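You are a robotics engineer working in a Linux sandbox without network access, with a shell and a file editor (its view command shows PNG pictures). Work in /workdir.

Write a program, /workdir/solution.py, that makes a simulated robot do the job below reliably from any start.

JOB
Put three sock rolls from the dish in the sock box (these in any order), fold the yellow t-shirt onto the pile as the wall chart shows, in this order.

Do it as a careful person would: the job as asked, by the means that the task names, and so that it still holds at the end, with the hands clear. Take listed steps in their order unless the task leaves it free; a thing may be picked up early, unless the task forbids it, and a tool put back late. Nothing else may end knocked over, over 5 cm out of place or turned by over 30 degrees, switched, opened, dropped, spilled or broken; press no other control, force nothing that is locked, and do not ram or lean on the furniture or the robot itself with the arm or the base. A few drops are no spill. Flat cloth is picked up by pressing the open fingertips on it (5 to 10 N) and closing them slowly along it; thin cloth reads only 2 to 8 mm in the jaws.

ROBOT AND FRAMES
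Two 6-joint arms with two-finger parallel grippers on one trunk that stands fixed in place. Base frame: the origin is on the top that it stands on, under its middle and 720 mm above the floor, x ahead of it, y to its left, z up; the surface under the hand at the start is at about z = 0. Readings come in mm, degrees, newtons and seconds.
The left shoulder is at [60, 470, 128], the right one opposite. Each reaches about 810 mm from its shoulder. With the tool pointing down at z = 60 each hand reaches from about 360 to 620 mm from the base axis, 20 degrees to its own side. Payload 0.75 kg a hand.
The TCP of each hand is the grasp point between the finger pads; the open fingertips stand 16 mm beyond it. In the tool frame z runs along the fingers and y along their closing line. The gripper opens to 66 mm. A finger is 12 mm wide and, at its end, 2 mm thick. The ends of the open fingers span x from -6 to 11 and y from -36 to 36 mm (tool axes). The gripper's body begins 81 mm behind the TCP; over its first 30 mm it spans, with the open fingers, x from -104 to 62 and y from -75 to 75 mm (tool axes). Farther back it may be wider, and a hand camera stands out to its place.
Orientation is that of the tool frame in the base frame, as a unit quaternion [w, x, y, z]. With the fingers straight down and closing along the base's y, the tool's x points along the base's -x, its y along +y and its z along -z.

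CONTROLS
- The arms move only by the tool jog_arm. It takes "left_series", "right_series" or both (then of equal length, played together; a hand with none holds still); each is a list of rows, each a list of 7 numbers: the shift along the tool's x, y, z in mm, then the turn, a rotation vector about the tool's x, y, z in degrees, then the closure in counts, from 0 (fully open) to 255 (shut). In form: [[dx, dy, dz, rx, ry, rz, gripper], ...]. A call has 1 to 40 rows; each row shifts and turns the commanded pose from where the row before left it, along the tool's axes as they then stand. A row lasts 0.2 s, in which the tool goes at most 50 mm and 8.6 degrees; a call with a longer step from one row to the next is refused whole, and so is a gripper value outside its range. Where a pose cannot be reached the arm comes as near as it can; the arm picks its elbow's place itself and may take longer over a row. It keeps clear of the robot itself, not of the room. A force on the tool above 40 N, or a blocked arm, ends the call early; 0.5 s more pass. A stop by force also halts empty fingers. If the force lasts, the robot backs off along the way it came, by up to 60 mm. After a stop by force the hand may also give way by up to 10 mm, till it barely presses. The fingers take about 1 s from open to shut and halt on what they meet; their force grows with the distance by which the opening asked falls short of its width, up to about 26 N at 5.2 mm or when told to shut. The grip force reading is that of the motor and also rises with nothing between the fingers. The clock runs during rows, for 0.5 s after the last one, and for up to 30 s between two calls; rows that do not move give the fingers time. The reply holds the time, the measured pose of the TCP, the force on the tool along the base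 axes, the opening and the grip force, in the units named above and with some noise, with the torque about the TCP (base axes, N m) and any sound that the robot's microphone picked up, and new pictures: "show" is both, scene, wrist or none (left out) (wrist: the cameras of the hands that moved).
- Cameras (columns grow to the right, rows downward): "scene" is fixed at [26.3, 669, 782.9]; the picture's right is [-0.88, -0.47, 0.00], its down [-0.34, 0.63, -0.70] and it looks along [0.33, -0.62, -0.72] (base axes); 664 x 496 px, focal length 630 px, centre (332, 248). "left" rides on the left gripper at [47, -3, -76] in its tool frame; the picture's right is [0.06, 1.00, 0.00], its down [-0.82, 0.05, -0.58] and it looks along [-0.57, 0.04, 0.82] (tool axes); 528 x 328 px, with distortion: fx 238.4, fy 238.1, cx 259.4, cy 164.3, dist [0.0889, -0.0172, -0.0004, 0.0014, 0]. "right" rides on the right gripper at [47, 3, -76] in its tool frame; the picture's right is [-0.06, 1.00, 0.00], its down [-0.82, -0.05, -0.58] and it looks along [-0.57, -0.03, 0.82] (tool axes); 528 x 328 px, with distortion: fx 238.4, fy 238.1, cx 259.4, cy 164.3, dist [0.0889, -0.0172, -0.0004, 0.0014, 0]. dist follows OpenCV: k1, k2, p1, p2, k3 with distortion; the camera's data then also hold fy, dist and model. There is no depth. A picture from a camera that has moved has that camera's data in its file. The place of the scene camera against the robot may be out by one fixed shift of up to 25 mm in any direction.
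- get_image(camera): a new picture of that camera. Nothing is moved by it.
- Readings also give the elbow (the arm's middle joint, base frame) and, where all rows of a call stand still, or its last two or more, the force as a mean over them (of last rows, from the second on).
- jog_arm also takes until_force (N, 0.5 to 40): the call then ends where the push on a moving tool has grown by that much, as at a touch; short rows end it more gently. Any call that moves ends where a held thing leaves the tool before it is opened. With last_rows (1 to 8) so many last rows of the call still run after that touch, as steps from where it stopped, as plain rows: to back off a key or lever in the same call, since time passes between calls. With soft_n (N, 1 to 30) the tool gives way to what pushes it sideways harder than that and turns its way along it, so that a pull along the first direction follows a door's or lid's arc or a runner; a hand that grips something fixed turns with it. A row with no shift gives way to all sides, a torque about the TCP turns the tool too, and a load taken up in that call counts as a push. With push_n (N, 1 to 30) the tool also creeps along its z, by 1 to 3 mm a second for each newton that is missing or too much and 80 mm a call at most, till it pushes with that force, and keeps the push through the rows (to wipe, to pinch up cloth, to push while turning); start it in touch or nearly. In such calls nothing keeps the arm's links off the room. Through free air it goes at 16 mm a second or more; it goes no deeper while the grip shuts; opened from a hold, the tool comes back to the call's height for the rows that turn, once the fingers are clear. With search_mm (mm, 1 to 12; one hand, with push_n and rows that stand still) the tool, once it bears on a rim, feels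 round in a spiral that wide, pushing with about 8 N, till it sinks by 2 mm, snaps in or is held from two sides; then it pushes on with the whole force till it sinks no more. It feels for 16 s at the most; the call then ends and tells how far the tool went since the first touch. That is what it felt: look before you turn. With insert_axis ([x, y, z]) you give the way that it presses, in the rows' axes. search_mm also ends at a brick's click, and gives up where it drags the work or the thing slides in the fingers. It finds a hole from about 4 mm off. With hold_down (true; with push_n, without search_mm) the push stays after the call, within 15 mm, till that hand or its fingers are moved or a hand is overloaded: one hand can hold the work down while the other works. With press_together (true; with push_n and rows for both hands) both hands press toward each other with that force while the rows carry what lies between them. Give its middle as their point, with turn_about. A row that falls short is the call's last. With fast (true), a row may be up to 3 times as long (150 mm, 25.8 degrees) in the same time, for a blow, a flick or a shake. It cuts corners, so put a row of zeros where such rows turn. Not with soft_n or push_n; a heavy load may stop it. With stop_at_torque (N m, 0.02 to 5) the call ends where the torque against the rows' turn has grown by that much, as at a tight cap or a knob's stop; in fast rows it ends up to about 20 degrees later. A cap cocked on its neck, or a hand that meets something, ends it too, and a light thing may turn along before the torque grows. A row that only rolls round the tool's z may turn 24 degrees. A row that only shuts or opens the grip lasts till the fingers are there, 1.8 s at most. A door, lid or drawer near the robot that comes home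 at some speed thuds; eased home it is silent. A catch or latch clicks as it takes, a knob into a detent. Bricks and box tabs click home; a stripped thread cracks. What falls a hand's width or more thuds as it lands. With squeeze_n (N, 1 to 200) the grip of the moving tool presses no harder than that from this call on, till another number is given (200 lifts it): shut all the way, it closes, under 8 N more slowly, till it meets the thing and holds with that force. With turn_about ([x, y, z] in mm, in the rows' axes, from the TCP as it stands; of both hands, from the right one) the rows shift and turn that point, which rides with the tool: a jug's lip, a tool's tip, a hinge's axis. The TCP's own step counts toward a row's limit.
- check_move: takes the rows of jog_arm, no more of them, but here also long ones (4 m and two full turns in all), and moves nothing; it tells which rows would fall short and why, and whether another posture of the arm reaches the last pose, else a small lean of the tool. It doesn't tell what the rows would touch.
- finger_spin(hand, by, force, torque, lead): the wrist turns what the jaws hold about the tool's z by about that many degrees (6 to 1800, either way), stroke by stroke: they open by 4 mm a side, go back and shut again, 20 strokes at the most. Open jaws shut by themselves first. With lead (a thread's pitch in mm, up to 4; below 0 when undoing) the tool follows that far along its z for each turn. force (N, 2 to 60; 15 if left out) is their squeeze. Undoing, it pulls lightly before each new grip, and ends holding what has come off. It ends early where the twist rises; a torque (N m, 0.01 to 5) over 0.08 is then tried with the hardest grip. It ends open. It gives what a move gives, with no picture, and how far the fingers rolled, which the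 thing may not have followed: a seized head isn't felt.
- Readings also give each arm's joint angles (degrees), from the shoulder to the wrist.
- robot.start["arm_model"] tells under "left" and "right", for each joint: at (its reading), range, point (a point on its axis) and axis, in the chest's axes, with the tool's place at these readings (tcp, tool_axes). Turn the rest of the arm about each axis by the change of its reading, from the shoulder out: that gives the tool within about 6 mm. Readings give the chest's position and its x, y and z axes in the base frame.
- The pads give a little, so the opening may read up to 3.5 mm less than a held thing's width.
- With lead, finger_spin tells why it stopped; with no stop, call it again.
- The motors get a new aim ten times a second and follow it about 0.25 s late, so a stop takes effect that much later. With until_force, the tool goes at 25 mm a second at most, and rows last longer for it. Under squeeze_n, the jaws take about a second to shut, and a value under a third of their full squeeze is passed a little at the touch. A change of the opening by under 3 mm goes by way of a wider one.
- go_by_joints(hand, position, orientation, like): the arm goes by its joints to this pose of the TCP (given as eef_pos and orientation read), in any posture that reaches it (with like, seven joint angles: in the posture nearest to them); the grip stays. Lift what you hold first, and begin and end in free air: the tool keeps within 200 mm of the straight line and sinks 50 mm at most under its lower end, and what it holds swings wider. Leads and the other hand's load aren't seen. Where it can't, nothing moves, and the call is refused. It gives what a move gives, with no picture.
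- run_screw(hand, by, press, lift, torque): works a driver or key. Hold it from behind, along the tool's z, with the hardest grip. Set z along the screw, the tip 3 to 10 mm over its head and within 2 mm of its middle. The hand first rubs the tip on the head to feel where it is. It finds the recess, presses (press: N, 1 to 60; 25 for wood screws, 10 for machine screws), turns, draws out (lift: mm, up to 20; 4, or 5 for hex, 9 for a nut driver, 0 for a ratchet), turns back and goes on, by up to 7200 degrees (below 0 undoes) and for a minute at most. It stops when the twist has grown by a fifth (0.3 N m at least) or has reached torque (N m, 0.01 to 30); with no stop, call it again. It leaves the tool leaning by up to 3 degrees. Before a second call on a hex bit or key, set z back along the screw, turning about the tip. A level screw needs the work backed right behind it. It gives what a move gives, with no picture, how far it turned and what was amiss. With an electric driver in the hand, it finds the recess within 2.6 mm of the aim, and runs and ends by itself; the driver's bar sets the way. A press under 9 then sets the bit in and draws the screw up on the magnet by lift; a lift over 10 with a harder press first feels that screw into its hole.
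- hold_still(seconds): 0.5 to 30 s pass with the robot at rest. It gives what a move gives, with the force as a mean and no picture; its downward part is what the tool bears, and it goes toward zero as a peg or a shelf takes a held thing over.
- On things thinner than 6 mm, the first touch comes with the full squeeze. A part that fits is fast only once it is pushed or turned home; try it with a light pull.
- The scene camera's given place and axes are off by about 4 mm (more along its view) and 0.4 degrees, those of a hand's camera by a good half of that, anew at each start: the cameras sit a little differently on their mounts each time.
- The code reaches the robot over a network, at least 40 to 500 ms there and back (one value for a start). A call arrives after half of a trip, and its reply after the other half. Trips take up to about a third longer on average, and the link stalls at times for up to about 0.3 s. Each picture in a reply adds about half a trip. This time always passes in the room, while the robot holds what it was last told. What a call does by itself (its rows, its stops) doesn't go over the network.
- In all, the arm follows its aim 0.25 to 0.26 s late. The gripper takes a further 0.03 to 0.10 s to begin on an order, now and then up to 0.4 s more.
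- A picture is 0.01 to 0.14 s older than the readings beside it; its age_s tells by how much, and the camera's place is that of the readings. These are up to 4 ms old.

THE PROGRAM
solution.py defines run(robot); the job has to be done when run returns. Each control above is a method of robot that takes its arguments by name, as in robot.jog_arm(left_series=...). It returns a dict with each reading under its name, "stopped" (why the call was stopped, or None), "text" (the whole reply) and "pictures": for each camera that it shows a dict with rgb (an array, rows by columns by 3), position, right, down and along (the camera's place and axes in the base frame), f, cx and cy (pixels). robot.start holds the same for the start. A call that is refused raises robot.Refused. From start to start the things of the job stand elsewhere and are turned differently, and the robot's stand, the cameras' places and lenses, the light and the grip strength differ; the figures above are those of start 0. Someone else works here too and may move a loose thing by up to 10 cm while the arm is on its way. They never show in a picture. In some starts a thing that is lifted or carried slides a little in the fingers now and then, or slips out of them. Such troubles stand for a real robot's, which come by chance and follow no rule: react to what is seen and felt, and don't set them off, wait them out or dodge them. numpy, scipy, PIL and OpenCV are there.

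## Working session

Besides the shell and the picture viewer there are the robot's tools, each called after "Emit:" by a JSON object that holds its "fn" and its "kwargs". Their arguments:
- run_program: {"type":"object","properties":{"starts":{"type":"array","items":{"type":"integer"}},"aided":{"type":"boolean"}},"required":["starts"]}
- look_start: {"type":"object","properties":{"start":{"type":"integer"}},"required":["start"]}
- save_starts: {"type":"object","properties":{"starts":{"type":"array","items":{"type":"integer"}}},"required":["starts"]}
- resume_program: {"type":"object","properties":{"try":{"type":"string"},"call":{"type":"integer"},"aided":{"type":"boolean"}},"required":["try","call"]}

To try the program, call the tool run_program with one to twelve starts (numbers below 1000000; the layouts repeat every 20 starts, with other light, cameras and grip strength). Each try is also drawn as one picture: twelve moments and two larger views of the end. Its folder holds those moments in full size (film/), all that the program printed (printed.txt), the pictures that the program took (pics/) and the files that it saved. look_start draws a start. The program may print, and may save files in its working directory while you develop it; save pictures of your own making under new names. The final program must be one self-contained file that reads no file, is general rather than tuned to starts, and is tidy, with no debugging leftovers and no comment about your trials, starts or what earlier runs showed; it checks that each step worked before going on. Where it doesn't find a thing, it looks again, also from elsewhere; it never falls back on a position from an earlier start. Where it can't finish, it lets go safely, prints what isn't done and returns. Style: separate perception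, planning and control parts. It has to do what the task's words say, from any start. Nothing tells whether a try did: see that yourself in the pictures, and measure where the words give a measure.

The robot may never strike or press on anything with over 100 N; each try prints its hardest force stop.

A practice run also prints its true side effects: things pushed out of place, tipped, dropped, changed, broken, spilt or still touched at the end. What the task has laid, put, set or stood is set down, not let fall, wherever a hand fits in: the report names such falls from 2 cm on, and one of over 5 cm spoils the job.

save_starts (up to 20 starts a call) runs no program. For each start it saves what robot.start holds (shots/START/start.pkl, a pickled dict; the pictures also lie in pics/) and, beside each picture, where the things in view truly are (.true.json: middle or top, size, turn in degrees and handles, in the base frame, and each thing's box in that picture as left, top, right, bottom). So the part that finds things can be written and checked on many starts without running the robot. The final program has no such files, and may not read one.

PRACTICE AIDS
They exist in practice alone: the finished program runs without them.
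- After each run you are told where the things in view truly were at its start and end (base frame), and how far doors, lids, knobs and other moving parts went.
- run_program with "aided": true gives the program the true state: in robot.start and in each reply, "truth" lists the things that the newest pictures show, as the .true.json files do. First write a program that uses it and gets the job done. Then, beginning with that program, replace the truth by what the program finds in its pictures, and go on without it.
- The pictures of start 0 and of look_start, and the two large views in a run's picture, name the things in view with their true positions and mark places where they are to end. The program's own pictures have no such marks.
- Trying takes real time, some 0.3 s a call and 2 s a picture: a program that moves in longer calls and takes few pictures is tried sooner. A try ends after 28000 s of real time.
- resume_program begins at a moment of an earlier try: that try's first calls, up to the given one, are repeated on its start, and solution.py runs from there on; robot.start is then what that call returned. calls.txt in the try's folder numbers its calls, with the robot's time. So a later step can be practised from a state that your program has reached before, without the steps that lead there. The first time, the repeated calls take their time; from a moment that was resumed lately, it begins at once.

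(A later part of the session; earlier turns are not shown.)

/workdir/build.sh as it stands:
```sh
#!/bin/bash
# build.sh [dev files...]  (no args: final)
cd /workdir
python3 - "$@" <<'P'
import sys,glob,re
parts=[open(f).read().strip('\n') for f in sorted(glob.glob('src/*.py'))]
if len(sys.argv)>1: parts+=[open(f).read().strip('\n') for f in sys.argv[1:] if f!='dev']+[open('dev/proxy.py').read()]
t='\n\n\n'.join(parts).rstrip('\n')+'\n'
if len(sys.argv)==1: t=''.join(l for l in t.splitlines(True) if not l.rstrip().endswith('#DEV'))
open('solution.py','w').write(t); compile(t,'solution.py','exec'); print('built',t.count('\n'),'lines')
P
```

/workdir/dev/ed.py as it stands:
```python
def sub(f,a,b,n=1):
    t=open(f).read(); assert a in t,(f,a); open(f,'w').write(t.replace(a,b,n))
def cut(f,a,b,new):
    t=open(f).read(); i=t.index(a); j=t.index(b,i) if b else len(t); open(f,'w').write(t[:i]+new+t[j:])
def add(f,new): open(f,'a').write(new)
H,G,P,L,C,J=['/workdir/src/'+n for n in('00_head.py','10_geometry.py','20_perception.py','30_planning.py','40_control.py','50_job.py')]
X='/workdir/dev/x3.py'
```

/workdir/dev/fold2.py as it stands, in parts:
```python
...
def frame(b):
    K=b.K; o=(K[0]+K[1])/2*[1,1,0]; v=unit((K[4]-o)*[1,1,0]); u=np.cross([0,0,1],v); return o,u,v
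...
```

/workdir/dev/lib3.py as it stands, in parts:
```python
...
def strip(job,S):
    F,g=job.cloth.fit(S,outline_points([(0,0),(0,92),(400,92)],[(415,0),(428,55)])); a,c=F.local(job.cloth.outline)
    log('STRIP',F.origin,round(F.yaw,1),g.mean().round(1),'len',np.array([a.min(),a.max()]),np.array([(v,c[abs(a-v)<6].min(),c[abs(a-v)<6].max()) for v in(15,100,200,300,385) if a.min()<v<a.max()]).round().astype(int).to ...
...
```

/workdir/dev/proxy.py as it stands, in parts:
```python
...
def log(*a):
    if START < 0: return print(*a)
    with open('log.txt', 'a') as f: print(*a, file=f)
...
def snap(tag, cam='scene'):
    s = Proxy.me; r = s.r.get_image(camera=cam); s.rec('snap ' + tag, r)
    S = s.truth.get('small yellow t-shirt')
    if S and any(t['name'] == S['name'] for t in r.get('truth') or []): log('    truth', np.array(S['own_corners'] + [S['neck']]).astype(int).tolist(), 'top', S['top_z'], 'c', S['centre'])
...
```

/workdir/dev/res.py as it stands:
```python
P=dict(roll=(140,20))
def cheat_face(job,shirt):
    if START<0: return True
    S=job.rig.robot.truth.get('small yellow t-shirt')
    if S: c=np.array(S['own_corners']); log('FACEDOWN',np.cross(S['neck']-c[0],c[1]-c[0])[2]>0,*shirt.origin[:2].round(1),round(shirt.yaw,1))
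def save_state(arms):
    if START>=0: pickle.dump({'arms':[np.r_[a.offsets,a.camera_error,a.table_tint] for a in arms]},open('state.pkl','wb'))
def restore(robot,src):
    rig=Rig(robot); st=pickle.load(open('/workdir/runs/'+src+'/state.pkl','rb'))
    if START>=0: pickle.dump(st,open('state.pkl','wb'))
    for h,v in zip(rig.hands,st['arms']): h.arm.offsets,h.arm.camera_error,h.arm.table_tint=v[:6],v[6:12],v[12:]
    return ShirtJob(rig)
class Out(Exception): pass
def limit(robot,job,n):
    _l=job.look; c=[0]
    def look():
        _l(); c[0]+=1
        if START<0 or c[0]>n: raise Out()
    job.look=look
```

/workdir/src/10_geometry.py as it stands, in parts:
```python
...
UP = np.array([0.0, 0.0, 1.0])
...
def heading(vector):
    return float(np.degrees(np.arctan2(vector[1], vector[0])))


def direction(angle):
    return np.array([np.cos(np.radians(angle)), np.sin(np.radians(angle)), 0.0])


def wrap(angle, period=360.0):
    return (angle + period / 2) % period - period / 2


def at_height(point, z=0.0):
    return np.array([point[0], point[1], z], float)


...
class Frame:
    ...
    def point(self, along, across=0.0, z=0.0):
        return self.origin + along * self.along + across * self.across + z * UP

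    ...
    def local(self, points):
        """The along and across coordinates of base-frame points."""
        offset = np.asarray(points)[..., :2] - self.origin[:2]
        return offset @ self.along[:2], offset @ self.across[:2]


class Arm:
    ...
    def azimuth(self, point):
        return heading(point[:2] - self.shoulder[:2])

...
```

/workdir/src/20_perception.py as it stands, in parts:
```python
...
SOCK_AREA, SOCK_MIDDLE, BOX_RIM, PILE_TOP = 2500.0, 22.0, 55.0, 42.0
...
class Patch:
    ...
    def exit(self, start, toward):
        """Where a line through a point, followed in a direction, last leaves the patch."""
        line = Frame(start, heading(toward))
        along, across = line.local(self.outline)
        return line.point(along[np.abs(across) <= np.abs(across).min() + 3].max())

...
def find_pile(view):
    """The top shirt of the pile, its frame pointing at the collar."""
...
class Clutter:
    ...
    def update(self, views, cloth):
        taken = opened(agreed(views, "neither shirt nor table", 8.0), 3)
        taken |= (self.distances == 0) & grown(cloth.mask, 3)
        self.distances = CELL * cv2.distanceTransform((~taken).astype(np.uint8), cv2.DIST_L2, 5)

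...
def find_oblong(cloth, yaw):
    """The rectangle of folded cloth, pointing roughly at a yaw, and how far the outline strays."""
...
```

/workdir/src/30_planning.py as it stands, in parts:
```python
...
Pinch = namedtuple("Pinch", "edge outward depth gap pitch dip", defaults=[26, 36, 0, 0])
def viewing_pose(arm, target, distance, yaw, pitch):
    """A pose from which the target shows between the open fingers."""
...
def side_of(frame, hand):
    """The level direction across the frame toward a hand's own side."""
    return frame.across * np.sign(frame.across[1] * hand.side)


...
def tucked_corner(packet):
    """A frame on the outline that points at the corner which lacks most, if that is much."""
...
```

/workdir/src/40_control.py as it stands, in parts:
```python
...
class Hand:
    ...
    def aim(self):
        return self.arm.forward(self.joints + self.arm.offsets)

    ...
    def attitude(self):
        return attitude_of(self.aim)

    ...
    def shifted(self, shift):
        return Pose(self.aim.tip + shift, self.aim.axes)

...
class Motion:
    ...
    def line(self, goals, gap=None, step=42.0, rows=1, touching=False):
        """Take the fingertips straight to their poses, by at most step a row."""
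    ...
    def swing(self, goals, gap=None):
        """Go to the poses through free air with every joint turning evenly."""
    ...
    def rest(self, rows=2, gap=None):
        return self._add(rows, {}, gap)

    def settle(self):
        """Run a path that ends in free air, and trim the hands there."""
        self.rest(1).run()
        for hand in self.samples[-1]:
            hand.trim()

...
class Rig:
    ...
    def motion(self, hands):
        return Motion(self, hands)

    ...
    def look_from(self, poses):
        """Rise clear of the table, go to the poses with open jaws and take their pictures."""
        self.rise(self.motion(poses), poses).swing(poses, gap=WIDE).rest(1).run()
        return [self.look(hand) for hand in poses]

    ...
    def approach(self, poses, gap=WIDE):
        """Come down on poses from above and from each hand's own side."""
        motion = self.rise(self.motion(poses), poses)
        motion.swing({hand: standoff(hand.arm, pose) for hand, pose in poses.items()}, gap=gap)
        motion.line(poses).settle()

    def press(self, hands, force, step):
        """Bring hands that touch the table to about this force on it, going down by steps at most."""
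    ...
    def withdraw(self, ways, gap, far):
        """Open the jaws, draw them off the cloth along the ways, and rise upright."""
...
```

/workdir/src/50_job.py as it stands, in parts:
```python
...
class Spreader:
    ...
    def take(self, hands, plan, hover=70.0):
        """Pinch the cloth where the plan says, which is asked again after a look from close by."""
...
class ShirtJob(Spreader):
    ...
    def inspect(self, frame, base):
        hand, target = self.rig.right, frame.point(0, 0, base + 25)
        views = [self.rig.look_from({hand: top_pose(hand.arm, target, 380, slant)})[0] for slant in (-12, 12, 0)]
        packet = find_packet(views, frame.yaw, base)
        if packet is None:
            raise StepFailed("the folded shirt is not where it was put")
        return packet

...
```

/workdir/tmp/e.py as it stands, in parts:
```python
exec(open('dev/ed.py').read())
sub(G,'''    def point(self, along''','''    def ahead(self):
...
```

```bash
cd /workdir && cat > dev/x10.py <<'E'
def end_pose(arm,tip,inward,tilt,flip):
    return arm.pose(tip,heading(inward)-90*flip,0,tilt*flip)
def scoop2(rig,hand,edge,inward,extra,flip):
    tilt,last_tilt,gap,depth=15,35,42+extra,25+extra
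    half_out,half_up=direction(tilt)[:2]*gap/2
    def pose(inside,z): return {hand:end_pose(hand.arm,at_height(edge,half_up+z)+inward*(half_out+inside),inward,tilt,flip)}
    rig.approach(pose(-10,70),gap=gap)
    rig.motion([hand]).line(pose(-8,40),step=14).settle()
    rig.motion([hand]).line(pose(-6,6),step=9).line(pose(-6,-2),step=5).rest().run()
    rig.press([hand],9.0,2.5)
    tip=hand.aim.tip+inward*(depth+6-half_out)-UP*(half_up-2-last_tilt/10)
    shut={hand:end_pose(hand.arm,tip,inward,last_tilt,flip)}
    rig.motion(shut).line(shut,gap=0.0,rows=7,touching=True).rest().run(squeeze_n=200)
def hem_up(job,strip):
    rig,F=job.rig,strip.frame; out={h:side_of(F,h) for h in job.hands}
    def plan(h):
        side=job.cloth.exit(F.point(25-strip.length/2),out[h]); return Pinch(job.cloth.exit(side-20*out[h],-F.along),-F.along,30,42,28,6)
    job.take(job.hands,plan); log('GRIP',[h.width for h in job.hands])
    u=rig.span/2+3; pitch={h:h.attitude[1] for h in job.hands}
    start=(rig.left.aim.tip+rig.right.aim.tip)/2; end=F.point(strip.length/2-P['hemat']); m=rig.motion(job.hands)
    for share,z,lean in((.06,55,0),(.2,95,2),(.5,118,8),(.8,125,10),(.915,120,11),(.97,88,12),(.995,60,12),(1,36,12)):
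        p=at_height(start+share*(end-start),z)
        m.line({h:h.arm.pose(p+u*w,heading(-w),pitch[h],-lean*(w@F.across)) for h,w in out.items()},step=35)
    m.run(); snap('rolled'); rig.withdraw(dict.fromkeys(job.hands,F.along),30,34); job.look()
    return find_oblong(job.cloth,F.yaw)[0]
def watch(job,target,d=420):
    h=job.rig.left; job.rig.look_from({h:viewing_pose(h.arm,target,d,h.arm.azimuth(target),30)})
def hang_stack(job,packet,pile,flip):
    rig,h,F,Q=job.rig,job.rig.right,packet.frame,pile.frame
    edge=job.cloth.exit(F.origin,-F.along)
    scoop2(rig,h,edge,F.along,P['extra'],flip)
    rig.motion([h]).line({h:end_pose(h.arm,at_height(h.tip,25),F.along,40,flip)}).rest(1).run(keep_hold=False); log('SCOOP',h.width)
    g=np.array(F.local(h.tip)); R=packet.length/2-g[0]; log('grip',g,R); s=h.aim.tip
    top=np.array([s[0]+20,s[1]-70,R+45])
    rig.motion([h]).line({h:end_pose(h.arm,at_height(s+25*F.along,120),F.along,35,flip)},step=25).run(); snap('drag')
    rig.motion([h]).line({h:end_pose(h.arm,at_height(s+45*F.along,R),F.along,20,flip)},step=25).line({h:end_pose(h.arm,top,F.along,5,flip)},step=25).run(); snap('drag')
    mid=np.array([380,-270,R+75.]); rig.motion([h]).line({h:end_pose(h.arm,mid,F.along,0,flip)},step=30).run(); watch(job,mid-100*UP)
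    far=pile.length/2+P['over']
    rig.motion([h]).swing({h:end_pose(h.arm,mid,Q.along,0,1)}).run(); snap('drag'); rig.look(rig.left)
    rig.motion([h]).line({h:end_pose(h.arm,Q.point(far,g[1],R+70),Q.along,5,1)},step=30).run(); watch(job,Q.point(0,0,100),480)
    for a,z,tilt in((far-40,R+25,25),((far-40+g[0])/2-5,(R+25+62)/2+12,40),(g[0]+8,85,45),(g[0],60,40)):
        rig.motion([h]).line({h:end_pose(h.arm,Q.point(a,g[1],z),Q.along,tilt,1)},step=22).run(); snap('drag'); rig.look(rig.left)
    rig.withdraw({h:-Q.along},30,26)
def run(robot):
    P.update(hemat=48,extra=8,over=25)
    job=restore(robot,'022_start779'); job.look(); strip=find_oblong(job.cloth,0)[0]
    folded=hem_up(job,strip); packet,pile=job.inspect(folded.frame,0),job.find_pile()
    hang_stack(job,packet,pile,-1)
    packet=job.inspect(pile.frame,PILE_TOP); tucked_corner(packet)
    log("RESULT", np.array([*pile.frame.local(packet.frame.origin), wrap(packet.frame.yaw - pile.frame.yaw), packet.bare])); snap('end')
E
./build.sh dev/res.py dev/x10.py
```

```text
built 1893 lines
```

Emit:
{"fn": "resume_program", "kwargs": {"try": "022_start779", "call": 105, "aided": true}}

```text
start 779: the program ran to its end; ended at 234 s after 33 calls; force stops 1, the hardest at 40 N; side effects: small tee is still touched; picture: runs/024_start779/film.png
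truly, at the start (base frame, mm): sock roll middle [448.0, 328.0, 22.0], turned -84.0 degrees; sock box top [275.0, 291.0, 4.0], turned -99.0 degrees; sock roll middle [455.0, 256.0, 22.0], turned -77.0 degrees; sock roll middle [441.0, 400.0, 22.0], turned -91.0 degrees; small yellow t-shirt middle [282.0, -69.0, 32.0], its own corners (two of the hem, then the upper outer ends) [[361.0, -65.0, 1.0], [289.0, -73.0, 1.0], [233.0, 29.0, 1.0], [337.0, -146.0, 1.0]], the middle of its top edge [198.0, -47.0, 5.0], 20% lying open; folded pink t-shirt middle [405.0, -439.0, 31.0], turned -71.0 degrees; folded blue t-shirt middle [419.0, -440.0, 10.0], turned -74.0 degrees; sock box middle [275.0, 291.0, 28.0], turned -99.0 degrees; dish middle [448.0, 328.0, 8.0], turned -84.0 degrees
truly, at the end (base frame, mm): sock roll middle [448.0, 328.0, 22.0], turned -84.0 degrees; sock box top [275.0, 291.0, 4.0], turned -99.0 degrees; sock roll middle [455.0, 256.0, 22.0], turned -77.0 degrees; sock roll middle [441.0, 400.0, 22.0], turned -91.0 degrees; small yellow t-shirt middle [450.0, -52.0, 14.0], its own corners (two of the hem, then the upper outer ends) [[574.0, -87.0, 6.0], [546.0, 10.0, 11.0], [430.0, 6.0, 17.0], [434.0, -100.0, 16.0]], the middle of its top edge [558.0, -52.0, 2.0], 25% lying open; sock box middle [275.0, 291.0, 28.0], turned -99.0 degrees; folded pink t-shirt middle [405.0, -439.0, 31.0], turned -71.0 degrees; folded blue t-shirt middle [419.0, -440.0, 10.0], turned -74.0 degrees; dish middle [448.0, 328.0, 8.0], turned -84.0 degrees
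<run_path>.StepFailed: stopped in row 4 (right hand): the force on the tool passed its limit at 40 N (the readings are from after the stop); the comma
```

```bash
cd /workdir; cut -c1-230 runs/024_start779/log.txt | grep -v img | tail -42; python3 dev/show.py '024_*' 3 1 'crop:snap' 'right:inspect img:2:'
```

```text
9 pinch.press r3 t189.8 real40  | l [151  -5   7] e[ 0 -4  7] F[-2  9 20] w41.9 | r [ 158 -127    5] e[ 1 -1  5] F[ -1 -11  25] w42.1
10 pinch.press r3 t191.0 real49  | l [151  -5   7] e[ 0 -4  5] F[-1  5 15] w41.6 | r [ 158 -127    5] e[ 1 -1  1] F[ 0 -7 16] w42.1
11 take.pinch r10 t193.7 real72  | l [164  -5   7] e[-4 -4  5] F[-3  6  7] w4.8 | r [ 172 -129    5] e[-2 -3  1] F[-4 -4  8] w3.7
12 hem_up.take r1 t194.5 real82  | l [165  -2  12] e[-3 -2 -2] F[ 1  1 -4] w4.6 | r [ 174 -128   13] e[ 0 -2 -1] F[ 0  0 -5] w3.7
GRIP [4.6, 3.7]
13 hem_up r18 t198.9 real140  | l [524   5  48] e[ 0 -4 12] F[ 2 -2  2] w4.4 | r [ 528 -123   46] e[ 3  0 10] F[3 2 2] w3.5
14 snap rolled  
    truth [[558, -94, 60], [550, 5, 41], [433, 7, 17], [438, -101, 16], [561, -51, 2]] top 68.0 c [452.0, -52.0, 18.0]
15 hem_up.withdraw r10 t201.8 real174  | l [553   6 109] e[-5 -4  3] F[ 1 -2 -3] w30.4 | r [ 558 -122  110] e[-2  1  4] F[ 0  0 -4] w30.1
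16 hem_up.look r29 t208.4 real182  | l [201 225 622] e[-6  0  2] F[ 1 -2 -3] w64.4 | r [ 204 -233  623] e[-3 -7  2] F[ 0  2 -5] w64.2
19 snap look  
    truth [[578, -85, 5], [551, 10, 10], [432, 7, 17], [438, -100, 16], [561, -51, 2]] top 48.0 c [453.0, -51.0, 15.0]
OBLONG [471.7 -56.1] [  2.1 208.  173.    9.6 -12.4]
20 inspect r13 t212.4 real190  | l [200 226 623] e[-7  0  3] F[ 1 -2 -2] w64.4 | r [444 -12 314] e[-5 -3 11] F[2 0 4] w64.2
22 inspect r4 t214.0 real193  | l [199 226 623] e[-7  0  3] F[ 0 -1  0] w64.4 | r [477  19 301] e[-5 -2  4] F[ -8 -10  -5] w64.2
24 inspect r2 t215.3 real195  | l [199 226 623] e[-8  1  3] F[ 1 -1 -1] w64.4 | r [478  -9 311] e[-4 -1  7] F[ 9 10  5] w64.2
OBLONG [466.5 -60. ] [  5.  208.4 171.5  11.1 -31.3]
PACKET 0 [208.4 171.5  11.1  94.3  48.   32.2   1.   10. ]
26 find_pile r12 t218.8 real199  | l [198 227 624] e[-8  1  4] F[ 2 -2  1] w64.4 | r [ 418 -399  437] e[-2 -5  1] F[6 1 6] w64.2
28 find_pile r4 t220.5 real202  | l [198 227 624] e[-9  1  4] F[ 2 -1  2] w64.4 | r [ 449 -408  342] e[-1 -4  3] F[7 0 5] w64.2
pile [ 401.7 -441.2    0. ] 18.691231027188138 (np.float64(225.68976901519156), np.float64(189.33187229257194))
30 approach.settle r36 t228.6 real211  | l [197 227 625] e[-10   2   4] F[ 2 -1  2] w64.4 | r [375 -70  80] e[-3 -2  4] F[-4 -7  0] w50.4
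31 scoop2.settle r4 t230.1 real212  | l [197 227 625] e[-10   2   4] F[1 0 2] w64.4 | r [380 -64  50] e[0 4 4] F[0 0 2] w50.4
32 hang_stack.scoop2 r8 t232.3 real227  | l [196 228 625] e[-10   2   5] F[ 1 -1  1] w64.4 | r [384 -69   8] e[ 3 -1  4] F[-3  0 14] w50.6
33 hang_stack.scoop2 r9 t233.6 real246 stopped in row 4 (right hand): the force on the tool passed its limit  | l [197 228 624] e[-10   2   4] F[1 1 1] w64.4 | r [382 -68   5] e[-14  -2   2] F[-2 -4 -1] w18.4
Traceback (most recent call last):
  File "solution.py", line 1892, in run
    try: _run(Proxy(robot))
         ~~~~^^^^^^^^^^^^^^
  File "solution.py", line 1838, in run
    hang_stack(job,packet,pile,-1)
    ~~~~~~~~~~^^^^^^^^^^^^^^^^^^^^
  File "solution.py", line 1821, in hang_stack
    scoop2(rig,h,edge,F.along,P['extra'],flip)
    ~~~~~~^^^^^^^^^^^^^^^^^^^^^^^^^^^^^^^^^^^^
  File "solution.py", line 1803, in scoop2
    rig.motion(shut).line(shut,gap=0.0,rows=7,touching=True).rest().run(squeeze_n=200)
    ~~~~~~~~~~~~~~~~~~~~~~~~~~~~~~~~~~~~~~~~~~~~~~~~~~~~~~~~~~~~~~~~~~~^^^^^^^^^^^^^^^
  File "solution.py", line 1085, in run
    raise StepFailed(stop if blocked else "the hold has slipped")
<run_path>.StepFailed: stopped in row 4 (right hand): the force on the tool passed its limit at 40 N (the readings are from after the stop); the commanded pose is now the measured one

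4
```

View /workdir/tmp/m.png

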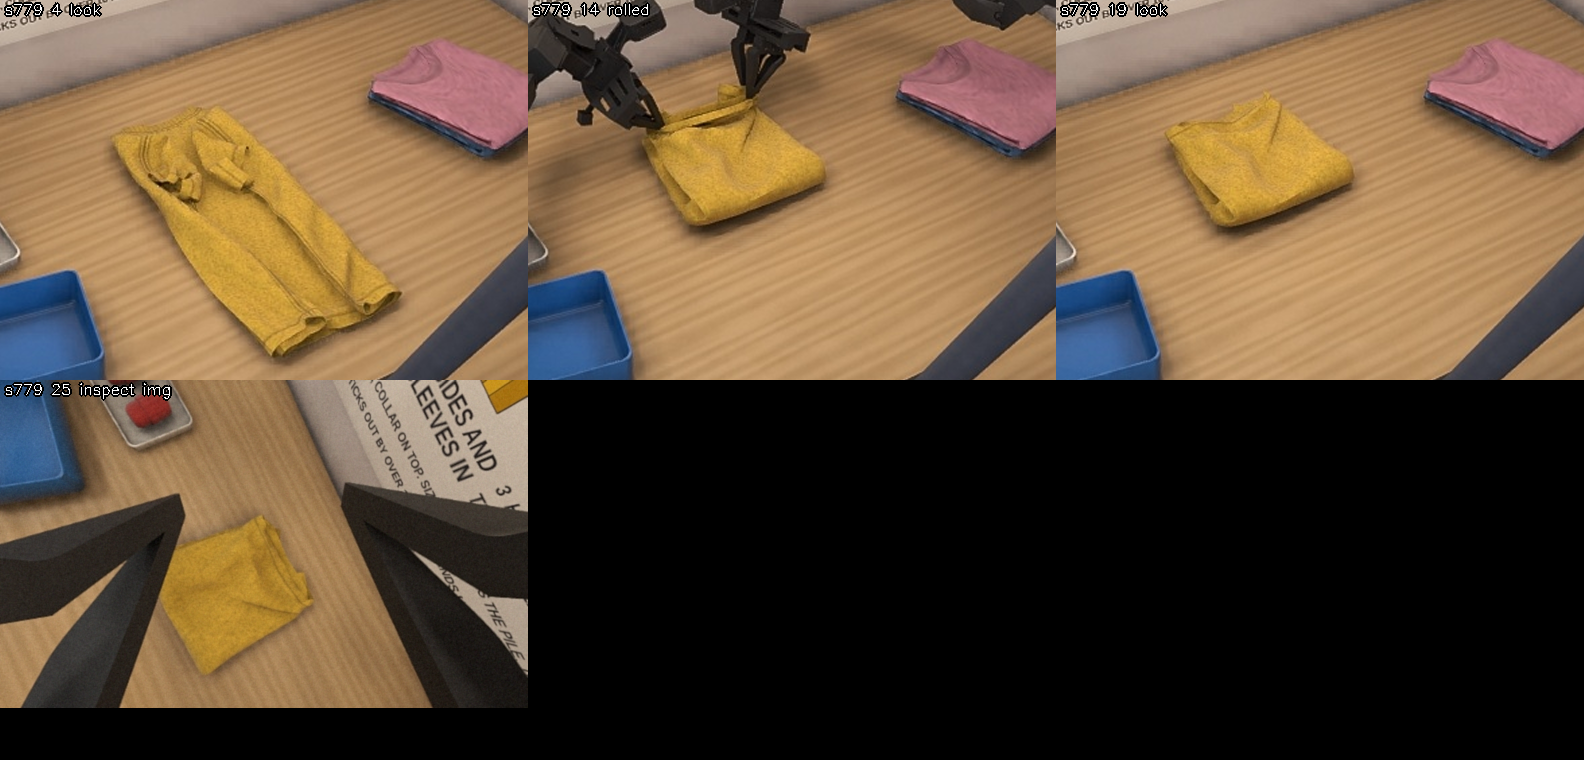

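```bash
cd /workdir && python3 - <<'E'
exec(open('dev/ed.py').read())
X='dev/x10.py'
sub(X,"""    tip=hand.aim.tip+inward*(depth+6-half_out)-UP*(half_up-2-last_tilt/10)
""","""    rig.motion([hand]).line({hand:hand.shifted(UP*5)},touching=True).rest(2).run()
    tip=hand.aim.tip+inward*(depth+6-half_out)-UP*(half_up-last_tilt/10)
""")
sub(X,"hemat=48","hemat=82")
E
./build.sh dev/res.py dev/x10.py
```

```text
built 1894 lines
```

Emit:
{"fn": "resume_program", "kwargs": {"try": "022_start779", "call": 105, "aided": true}}

```text
start 779: the program ran to its end; ended at 276 s after 68 calls; force stops 0; side effects: none; picture: runs/025_start779/film.png
truly, at the start (base frame, mm): sock roll middle [448.0, 328.0, 22.0], turned -84.0 degrees; sock box top [275.0, 291.0, 4.0], turned -99.0 degrees; sock roll middle [455.0, 256.0, 22.0], turned -77.0 degrees; sock roll middle [441.0, 400.0, 22.0], turned -91.0 degrees; small yellow t-shirt middle [282.0, -69.0, 32.0], its own corners (two of the hem, then the upper outer ends) [[361.0, -65.0, 1.0], [289.0, -73.0, 1.0], [233.0, 29.0, 1.0], [337.0, -146.0, 1.0]], the middle of its top edge [198.0, -47.0, 5.0], 20% lying open; folded pink t-shirt middle [405.0, -439.0, 31.0], turned -71.0 degrees; folded blue t-shirt middle [419.0, -440.0, 10.0], turned -74.0 degrees; sock box middle [275.0, 291.0, 28.0], turned -99.0 degrees; dish middle [448.0, 328.0, 8.0], turned -84.0 degrees
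truly, at the end (base frame, mm): sock box top [275.0, 291.0, 4.0], turned -99.0 degrees; sock roll middle [441.0, 400.0, 22.0], turned -91.0 degrees; small yellow t-shirt middle [432.0, -426.0, 68.0], its own corners (two of the hem, then the upper outer ends) [[477.0, -358.0, 43.0], [489.0, -448.0, 43.0], [545.0, -382.0, 36.0], [423.0, -388.0, 64.0]], the middle of its top edge [455.0, -406.0, 44.0], 21% lying open; folded pink t-shirt middle [405.0, -439.0, 31.0], turned -71.0 degrees; folded blue t-shirt middle [419.0, -440.0, 10.0], turned -74.0 degrees; sock box middle [275.0, 291.0, 28.0], turned -99.0 degrees
```

```bash
cd /workdir; sed 's/| l [^|]*//' runs/025_start779/log.txt | cut -c1-170 | grep -v "img\|snap\|truth" | tail -42; python3 dev/show.py '025_*' 4 0.9 'crop:snap drag::4' 'cropp:snap (drag|end):4:' 'left:(watch|hang_stack) img' 'right:inspect img:2::3'
```

```text
11 take.pinch r10 t193.9 real69  | r [ 173 -126    5] e[-1 -2  2] F[-4 -4  9] w5.1
12 hem_up.take r1 t194.7 real76  | r [ 173 -126   13] e[-1 -2 -1] F[ 0  0 -5] w4.6
GRIP [3.7, 4.6]
13 hem_up r16 t198.9 real112  | r [ 493 -122   47] e[ 2  1 11] F[2 2 3] w4.6
15 hem_up.withdraw r9 t201.7 real134  | r [ 524 -122  113] e[-1  0  7] F[10  6  0] w30.4
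16 hem_up.look r29 t208.3 real143  | r [ 202 -233  623] e[-5 -7  3] F[ 0  2 -5] w66.0
OBLONG [459.4 -54.5] [  1.5 212.3 173.9   9.3 -12.6]
20 inspect r13 t212.4 real151  | r [443 -12 310] e[-5  0  5] F[-2 -4  0] w66.0
22 inspect r4 t214.0 real154  | r [464  28 302] e[-6  0  6] F[ -7 -10  -5] w66.0
24 inspect r3 t215.5 real156  | r [467  -8 311] e[-3 -2  6] F[ 9 11  6] w66.0
OBLONG [456.9 -57.1] [  1.5 213.8 176.3  11.7 -24.9]
PACKET 0 [213.8 176.3  11.7  94.6  45.9  35.    1.4 -12. ]
26 find_pile r12 t219.1 real161  | r [ 418 -399  439] e[-2 -5  3] F[6 1 6] w66.0
28 find_pile r4 t220.8 real164  | r [ 447 -406  342] e[-3 -2  2] F[7 0 5] w66.0
pile [ 401.4 -440.9    0. ] 18.490891643873397 (np.float64(225.21263321636602), np.float64(189.89998082271694))
30 approach.settle r35 t228.8 real173  | r [361 -61  81] e[-3 -1  4] F[-5 -8 -1] w50.8
31 scoop2.settle r4 t230.2 real174  | r [368 -56  50] e[2 3 4] F[0 1 3] w50.8
32 hang_stack.scoop2 r8 t233.2 real194  | r [375 -60   9] e[7 0 4] F[ 0  1 10] w48.5
33 hang_stack.scoop2 r3 t234.4 real203  | r [375 -60   9] e[ 7 -1 -1] F[1 0 9] w48.8
34 hang_stack.scoop2 r9 t237.4 real236  | r [388 -59   6] e[ 5  0 -1] F[0 4 8] w4.1
35 hang_stack r2 t238.4 real248  | r [388 -61  21] e[ 0 -1 -4] F[ 4  7 -2] w4.1
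SCOOP 4.1
grip [-69.   -1.8] 175.86102434080095
36 hang_stack r4 t239.9 real261  | r [410 -61 114] e[-2 -2 -6] F[ 0  0 -4] w4.1
38 hang_stack r7 t242.1 real283  | r [ 407 -131  219] e[-1 -2 -2] F[7 8 2] w4.1
40 hang_stack r5 t244.0 real301  | r [ 381 -271  246] e[ 1 -1 -4] F[7 4 2] w4.1
41 hang_stack.watch r27 t250.1 real345  | r [ 379 -272  246] e[-1 -2 -5] F[6 3 1] w4.1
43 hang_stack r21 t255.2 real391  | r [ 378 -273  247] e[-2 -3 -4] F[6 4 2] w3.9
46 hang_stack r7 t257.7 real412  | r [ 529 -402  240] e[-3 -3 -6] F[-10  -1  -6] w3.9
47 hang_stack.watch r4 t259.1 real422  | r [ 530 -402  241] e[-2 -3 -5] F[-9 -2 -6] w3.9
49 hang_stack r4 t260.8 real438  | r [ 493 -413  196] e[-1 -2 -5] F[7 0 2] w3.9
52 hang_stack r5 t262.8 real459  | r [ 411 -440  136] e[ 0  0 -7] F[ 6 -1  1] w3.9
55 hang_stack r5 t264.9 real483  | r [ 345 -463   77] e[ 1 -1 -8] F[ 7  0 -1] w3.9
58 hang_stack r2 t266.3 real500  | r [ 337 -463   54] e[ 1  2 -6] F[ 0 -1  4] w3.9
61 hang_stack.withdraw r9 t269.2 real529  | r [ 313 -474  121] e[ 2 -2 -9] F[-5  0 -3] w29.7
62 inspect r13 t272.4 real535  | r [ 430 -421  341] e[-3 -4 -7] F[-5  1 -4] w66.0
64 inspect r4 t274.1 real538  | r [ 491 -376  321] e[-2 -4 -5] F[-7 -1 -5] w66.0
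66 inspect r3 t275.6 real541  | r [ 446 -411  339] e[-2 -5 -5] F[6 0 6] w66.0
OBLONG [ 429.6 -428.6] [-11.2 210.1 166.4  22.5 -29.9]
PACKET 42.0 [210.1 166.4  22.5  85.4  70.   52.1   0.8  24. ]
GAPS [11. 23. 34. 23.]
RESULT [  30.7    2.7  -29.7 5684. ]
17
```

View /workdir/tmp/m.png

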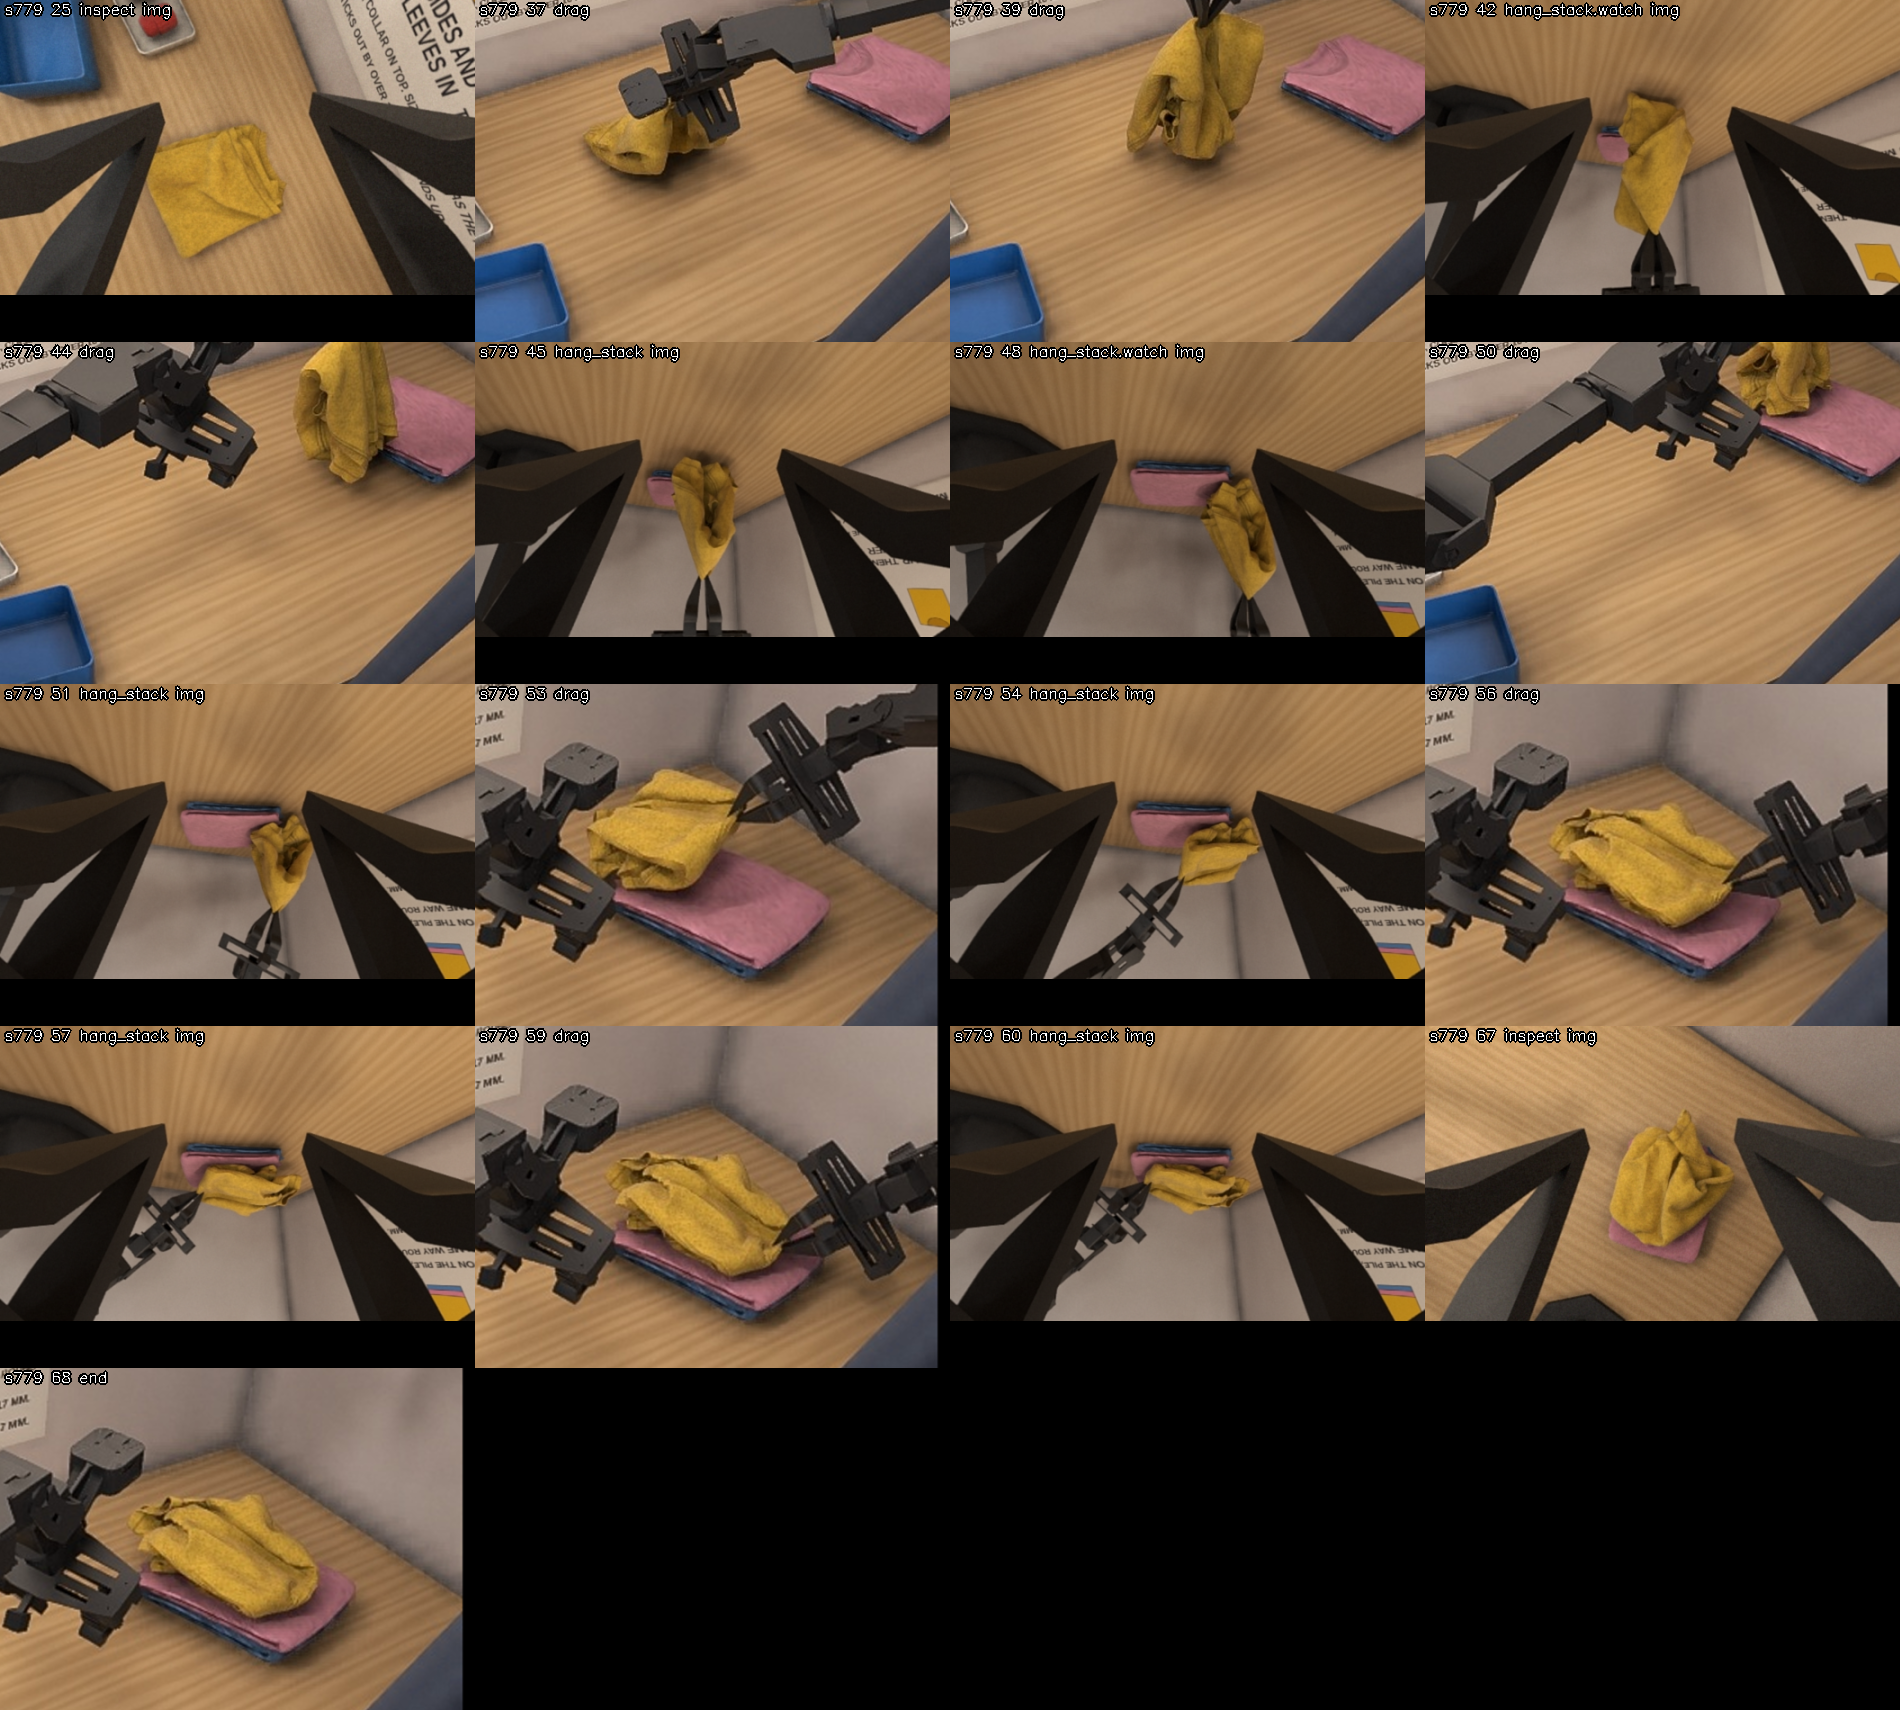

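```bash
cd /workdir && python3 dev/stages2.py '023_*' 9 2>/dev/null
```

```text
(no output)
```

View /workdir/tmp/m.png

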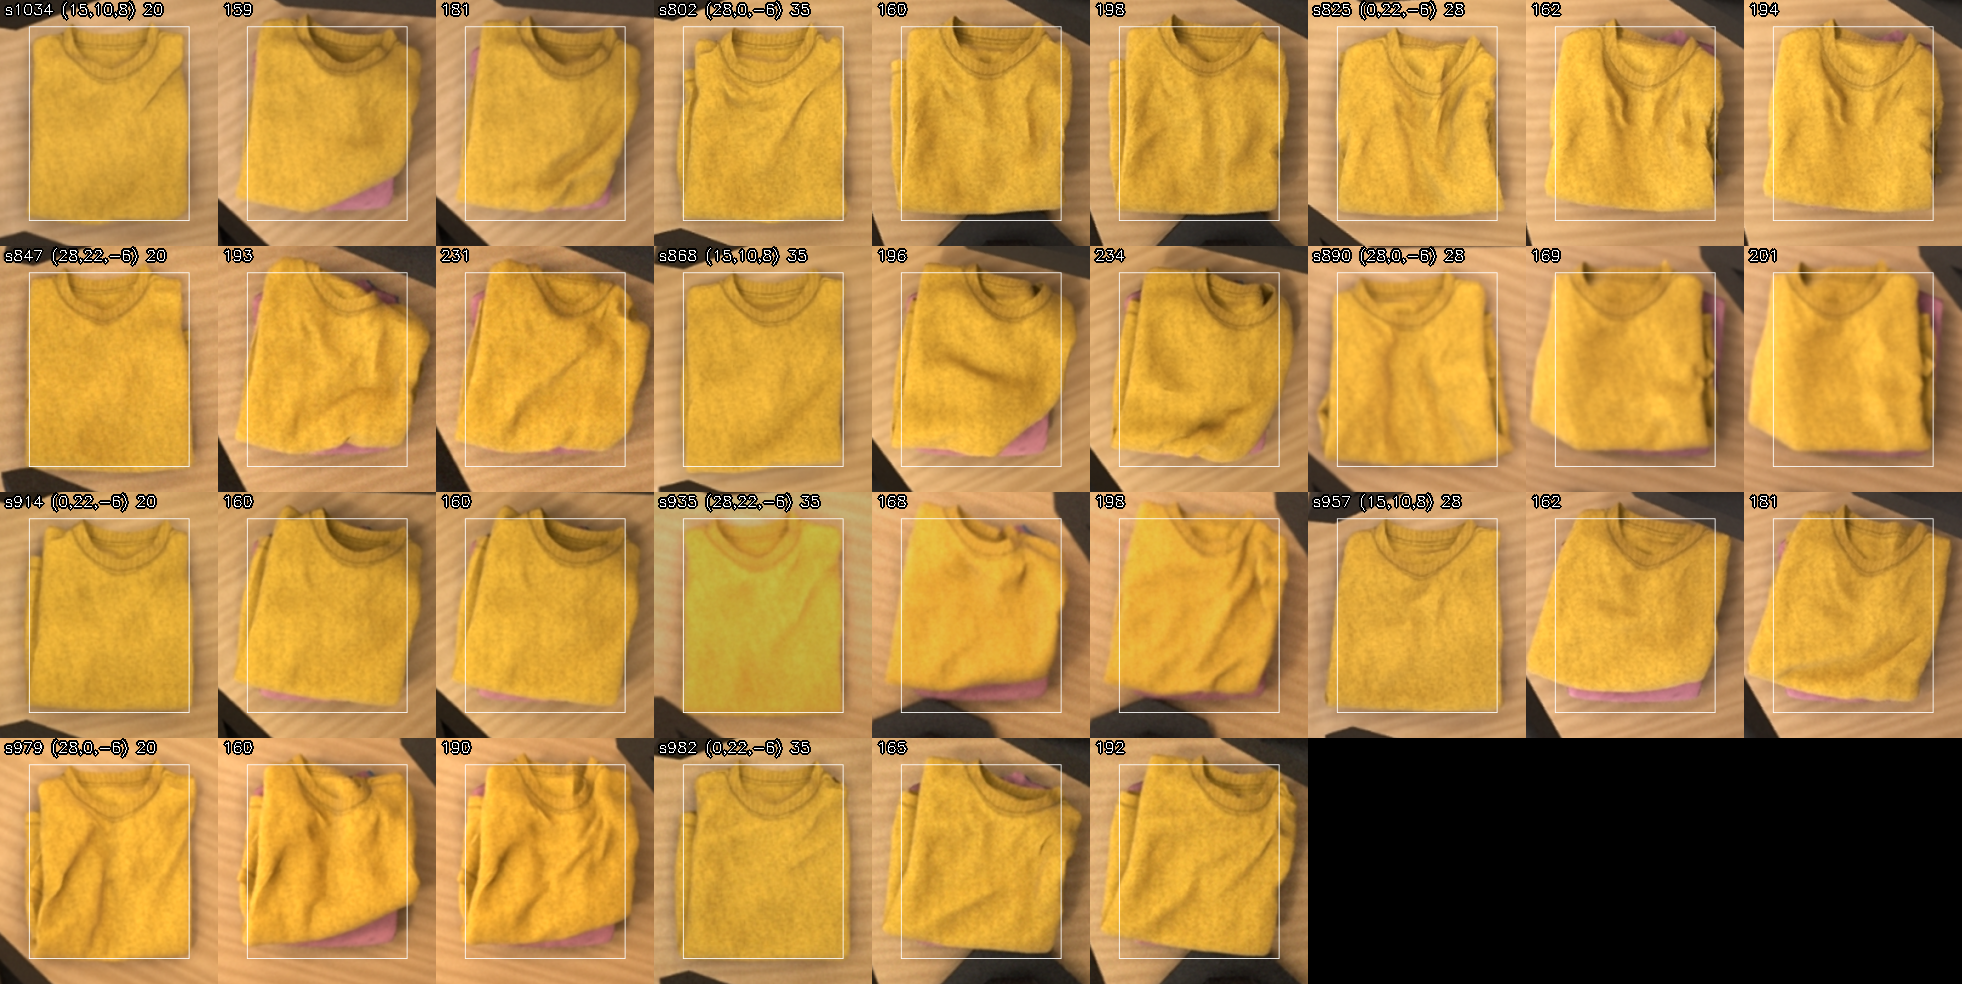

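```bash
cd /workdir && for d in runs/02[123]_*; do echo -n "${d#runs/} "; grep -E "^[0-9]+ (stack.scoop|scoop.press)|^SCOOP" $d/log.txt | sed -E 's/.*\| r \[ *([-0-9]+) +([-0-9]+) +([-0-9]+)\]/z\3/; s/ +/ /g; s/\[ /[/g' | tr '\n' ';' | cut -c1-260; echo; done
```

```text
021_start482 
021_start505 z8 e[1 0 5] F[0 -1 15] w42.4;z8 e[1 0 3] F[-1 -2 14] w42.2;z9 e[2 3 4] F[3 1 10] w8.5;SCOOP 7.5;

021_start527 z4 e[1 0 2] F[0 1 5] w50.2;z3 e[2 1 3] F[-1 -1 7] w50.2;z4 e[5 4 5] F[2 3 14] w9.1;SCOOP 8.0;

021_start548 
021_start570 z8 e[1 -1 4] F[0 -3 15] w47.7;z8 e[1 -1 2] F[0 -3 16] w47.7;z8 e[1 -1 0] F[0 -3 12] w47.7;z9 e[0 2 4] F[-2 -3 10] w8.4;SCOOP 7.2;

021_start594 z7 e[3 1 4] F[0 0 10] w41.7;z8 e[7 3 4] F[5 2 11] w7.2;SCOOP 6.9;

021_start615 z5 e[2 0 2] F[1 0 6] w50.1;z4 e[2 1 5] F[0 0 9] w50.1;z6 e[3 3 7] F[2 2 13] w7.4;SCOOP 6.7;

021_start637 z8 e[1 -1 3] F[-1 -2 12] w42.0;z7 e[3 -2 5] F[-2 -2 8] w6.9;SCOOP 6.3;

021_start659 z6 e[0 1 2] F[1 1 6] w47.2;z6 e[0 1 4] F[-1 -2 14] w47.2;z8 e[1 3 9] F[-1 -1 16] w8.4;SCOOP 7.6;

021_start668 z6 e[1 1 2] F[0 0 6] w41.9;z6 e[1 1 5] F[-2 -2 14] w42.1;z6 e[3 2 5] F[1 0 13] w7.8;SCOOP 7.1;

021_start694 z6 e[1 3 4] F[1 0 7] w49.6;z8 e[2 6 6] F[3 2 15] w8.5;SCOOP 7.8;

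021_start719 z7 e[0 0 2] F[1 -2 12] w41.8;z6 e[0 -1 4] F[-3 -4 9] w7.0;SCOOP 6.2;

022_start722 z6 e[0 0 3] F[-1 -2 13] w42.4;z6 e[2 1 3] F[1 1 9] w7.2;SCOOP 6.4;

022_start727 z4 e[0 0 1] F[1 1 3] w42.2;z3 e[0 0 2] F[-1 -1 8] w42.2;z2 e[2 2 1] F[4 1 11] w6.7;SCOOP 6.1;

022_start730 z7 e[0 1 4] F[1 -1 14] w42.2;z8 e[1 4 5] F[1 -1 10] w8.2;SCOOP 7.9;

022_start745 z9 e[1 1 5] F[-1 -3 13] w42.0;z10 e[2 5 6] F[3 -1 14] w8.1;SCOOP 7.6;

022_start748 z5 e[3 0 2] F[1 0 6] w42.5;z5 e[3 0 4] F[0 -1 16] w42.5;z5 e[3 0 3] F[0 -1 13] w42.5;z4 e[3 0 2] F[3 1 9] w7.4;SCOOP 6.6;

022_start754 z7 e[2 -1 4] F[1 0 14] w41.8;z7 e[4 1 4] F[3 1 12] w8.2;SCOOP 7.1;

022_start775 z4 e[1 0 1] F[1 -1 7] w42.2;z6 e[0 2 3] F[1 0 7] w7.0;SCOOP 6.7;

022_start777 z6 e[1 0 2] F[0 0 11] w41.7;z4 e[-2 -12 1] F[0 0 2] w15.7;

022_start779 z6 e[1 2 2] F[1 -1 10] w41.6;z8 e[1 4 5] F[2 -1 10] w7.4;SCOOP 7.1;

022_start782 z7 e[1 -1 4] F[-3 -4 16] w42.1;z7 e[1 -1 2] F[-4 -5 14] w42.0;z5 e[2 0 0] F[2 2 6] w6.8;SCOOP 3.7;z8 e[0 -1 3] F[0 -3 17] w49.1;z8 e[0 -1 1] F[0 -3 15] w48.8;z6 e[-1 0 0] F[3 1 8] w5.5;SCOOP 5.3;z9 e[1 2 3] F[0 -1 12] w55.7;z7 e[1 2 3] F[2 1 8] w8.2;SCOOP 6.9;

022_start788 z6 e[0 1 3] F[0 -1 12] w42.3;z6 e[2 4 2] F[3 1 11] w7.0;SCOOP 6.4;

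022_start790 z7 e[2 -1 4] F[0 -3 14] w41.8;z7 e[4 2 4] F[1 0 8] w7.0;SCOOP 5.0;z8 e[-1 1 4] F[-1 -2 14] w49.0;z7 e[2 2 3] F[0 -1 9] w7.5;SCOOP 7.0;

023_start1010 
023_start1034 z7 e[2 1 3] F[0 -1 12] w42.2;z8 e[2 4 4] F[4 1 12] w8.2;SCOOP 7.1;

023_start802 z7 e[0 2 4] F[-2 -4 17] w42.7;z7 e[0 2 2] F[-2 -4 17] w42.5;z7 e[0 2 0] F[0 -3 13] w42.5;z8 e[0 4 0] F[2 2 10] w7.7;SCOOP 7.0;

023_start825 z9 e[2 1 5] F[0 -1 12] w42.4;z11 e[3 3 7] F[1 0 12] w8.8;SCOOP 7.8;

023_start847 z4 e[-1 0 0] F[1 0 3] w41.8;z3 e[0 0 2] F[1 -1 8] w41.8;z3 e[0 3 2] F[3 1 11] w7.2;SCOOP 6.5;

023_start868 z5 e[1 0 2] F[0 -1 7] w42.1;z5 e[1 3 2] F[2 0 9] w6.5;SCOOP 6.1;

023_start890 z7 e[2 2 4] F[1 -1 12] w42.0;z9 e[4 4 6] F[1 1 10] w7.7;SCOOP 7.3;

023_start914 z7 e[1 1 4] F[1 -1 11] w41.6;z6 e[3 3 3] F[4 1 10] w6.9;SCOOP 6.6;

023_start935 z5 e[1 2 2] F[1 0 3] w42.4;z5 e[1 2 4] F[0 -2 13] w42.4;z5 e[3 3 4] F[0 -1 8] w7.8;SCOOP 7.0;

023_start957 z5 e[1 1 2] F[0 -1 9] w42.6;z4 e[1 4 1] F[3 1 10] w8.1;SCOOP 7.0;

023_start979 z6 e[1 -1 2] F[1 -1 11] w42.0;z7 e[3 2 3] F[0 0 7] w6.5;SCOOP 6.3;

023_start982 z7 e[0 0 3] F[0 -2 18] w41.9;z7 e[0 0 1] F[0 -2 14] w41.4;z6 e[1 1 0] F[3 1 8] w6.4;SCOOP 4.4;z8 e[2 2 3] F[1 0 8] w49.2;z7 e[2 3 4] F[3 1 8] w7.1;SCOOP 6.7;
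```

```bash
cd /workdir && python3 dev/show.py '023_start982,022_start782,022_start775' 3 1.2 'zoomp:snap end' 'right:find_pile img:-2:'
```

```text
9
```

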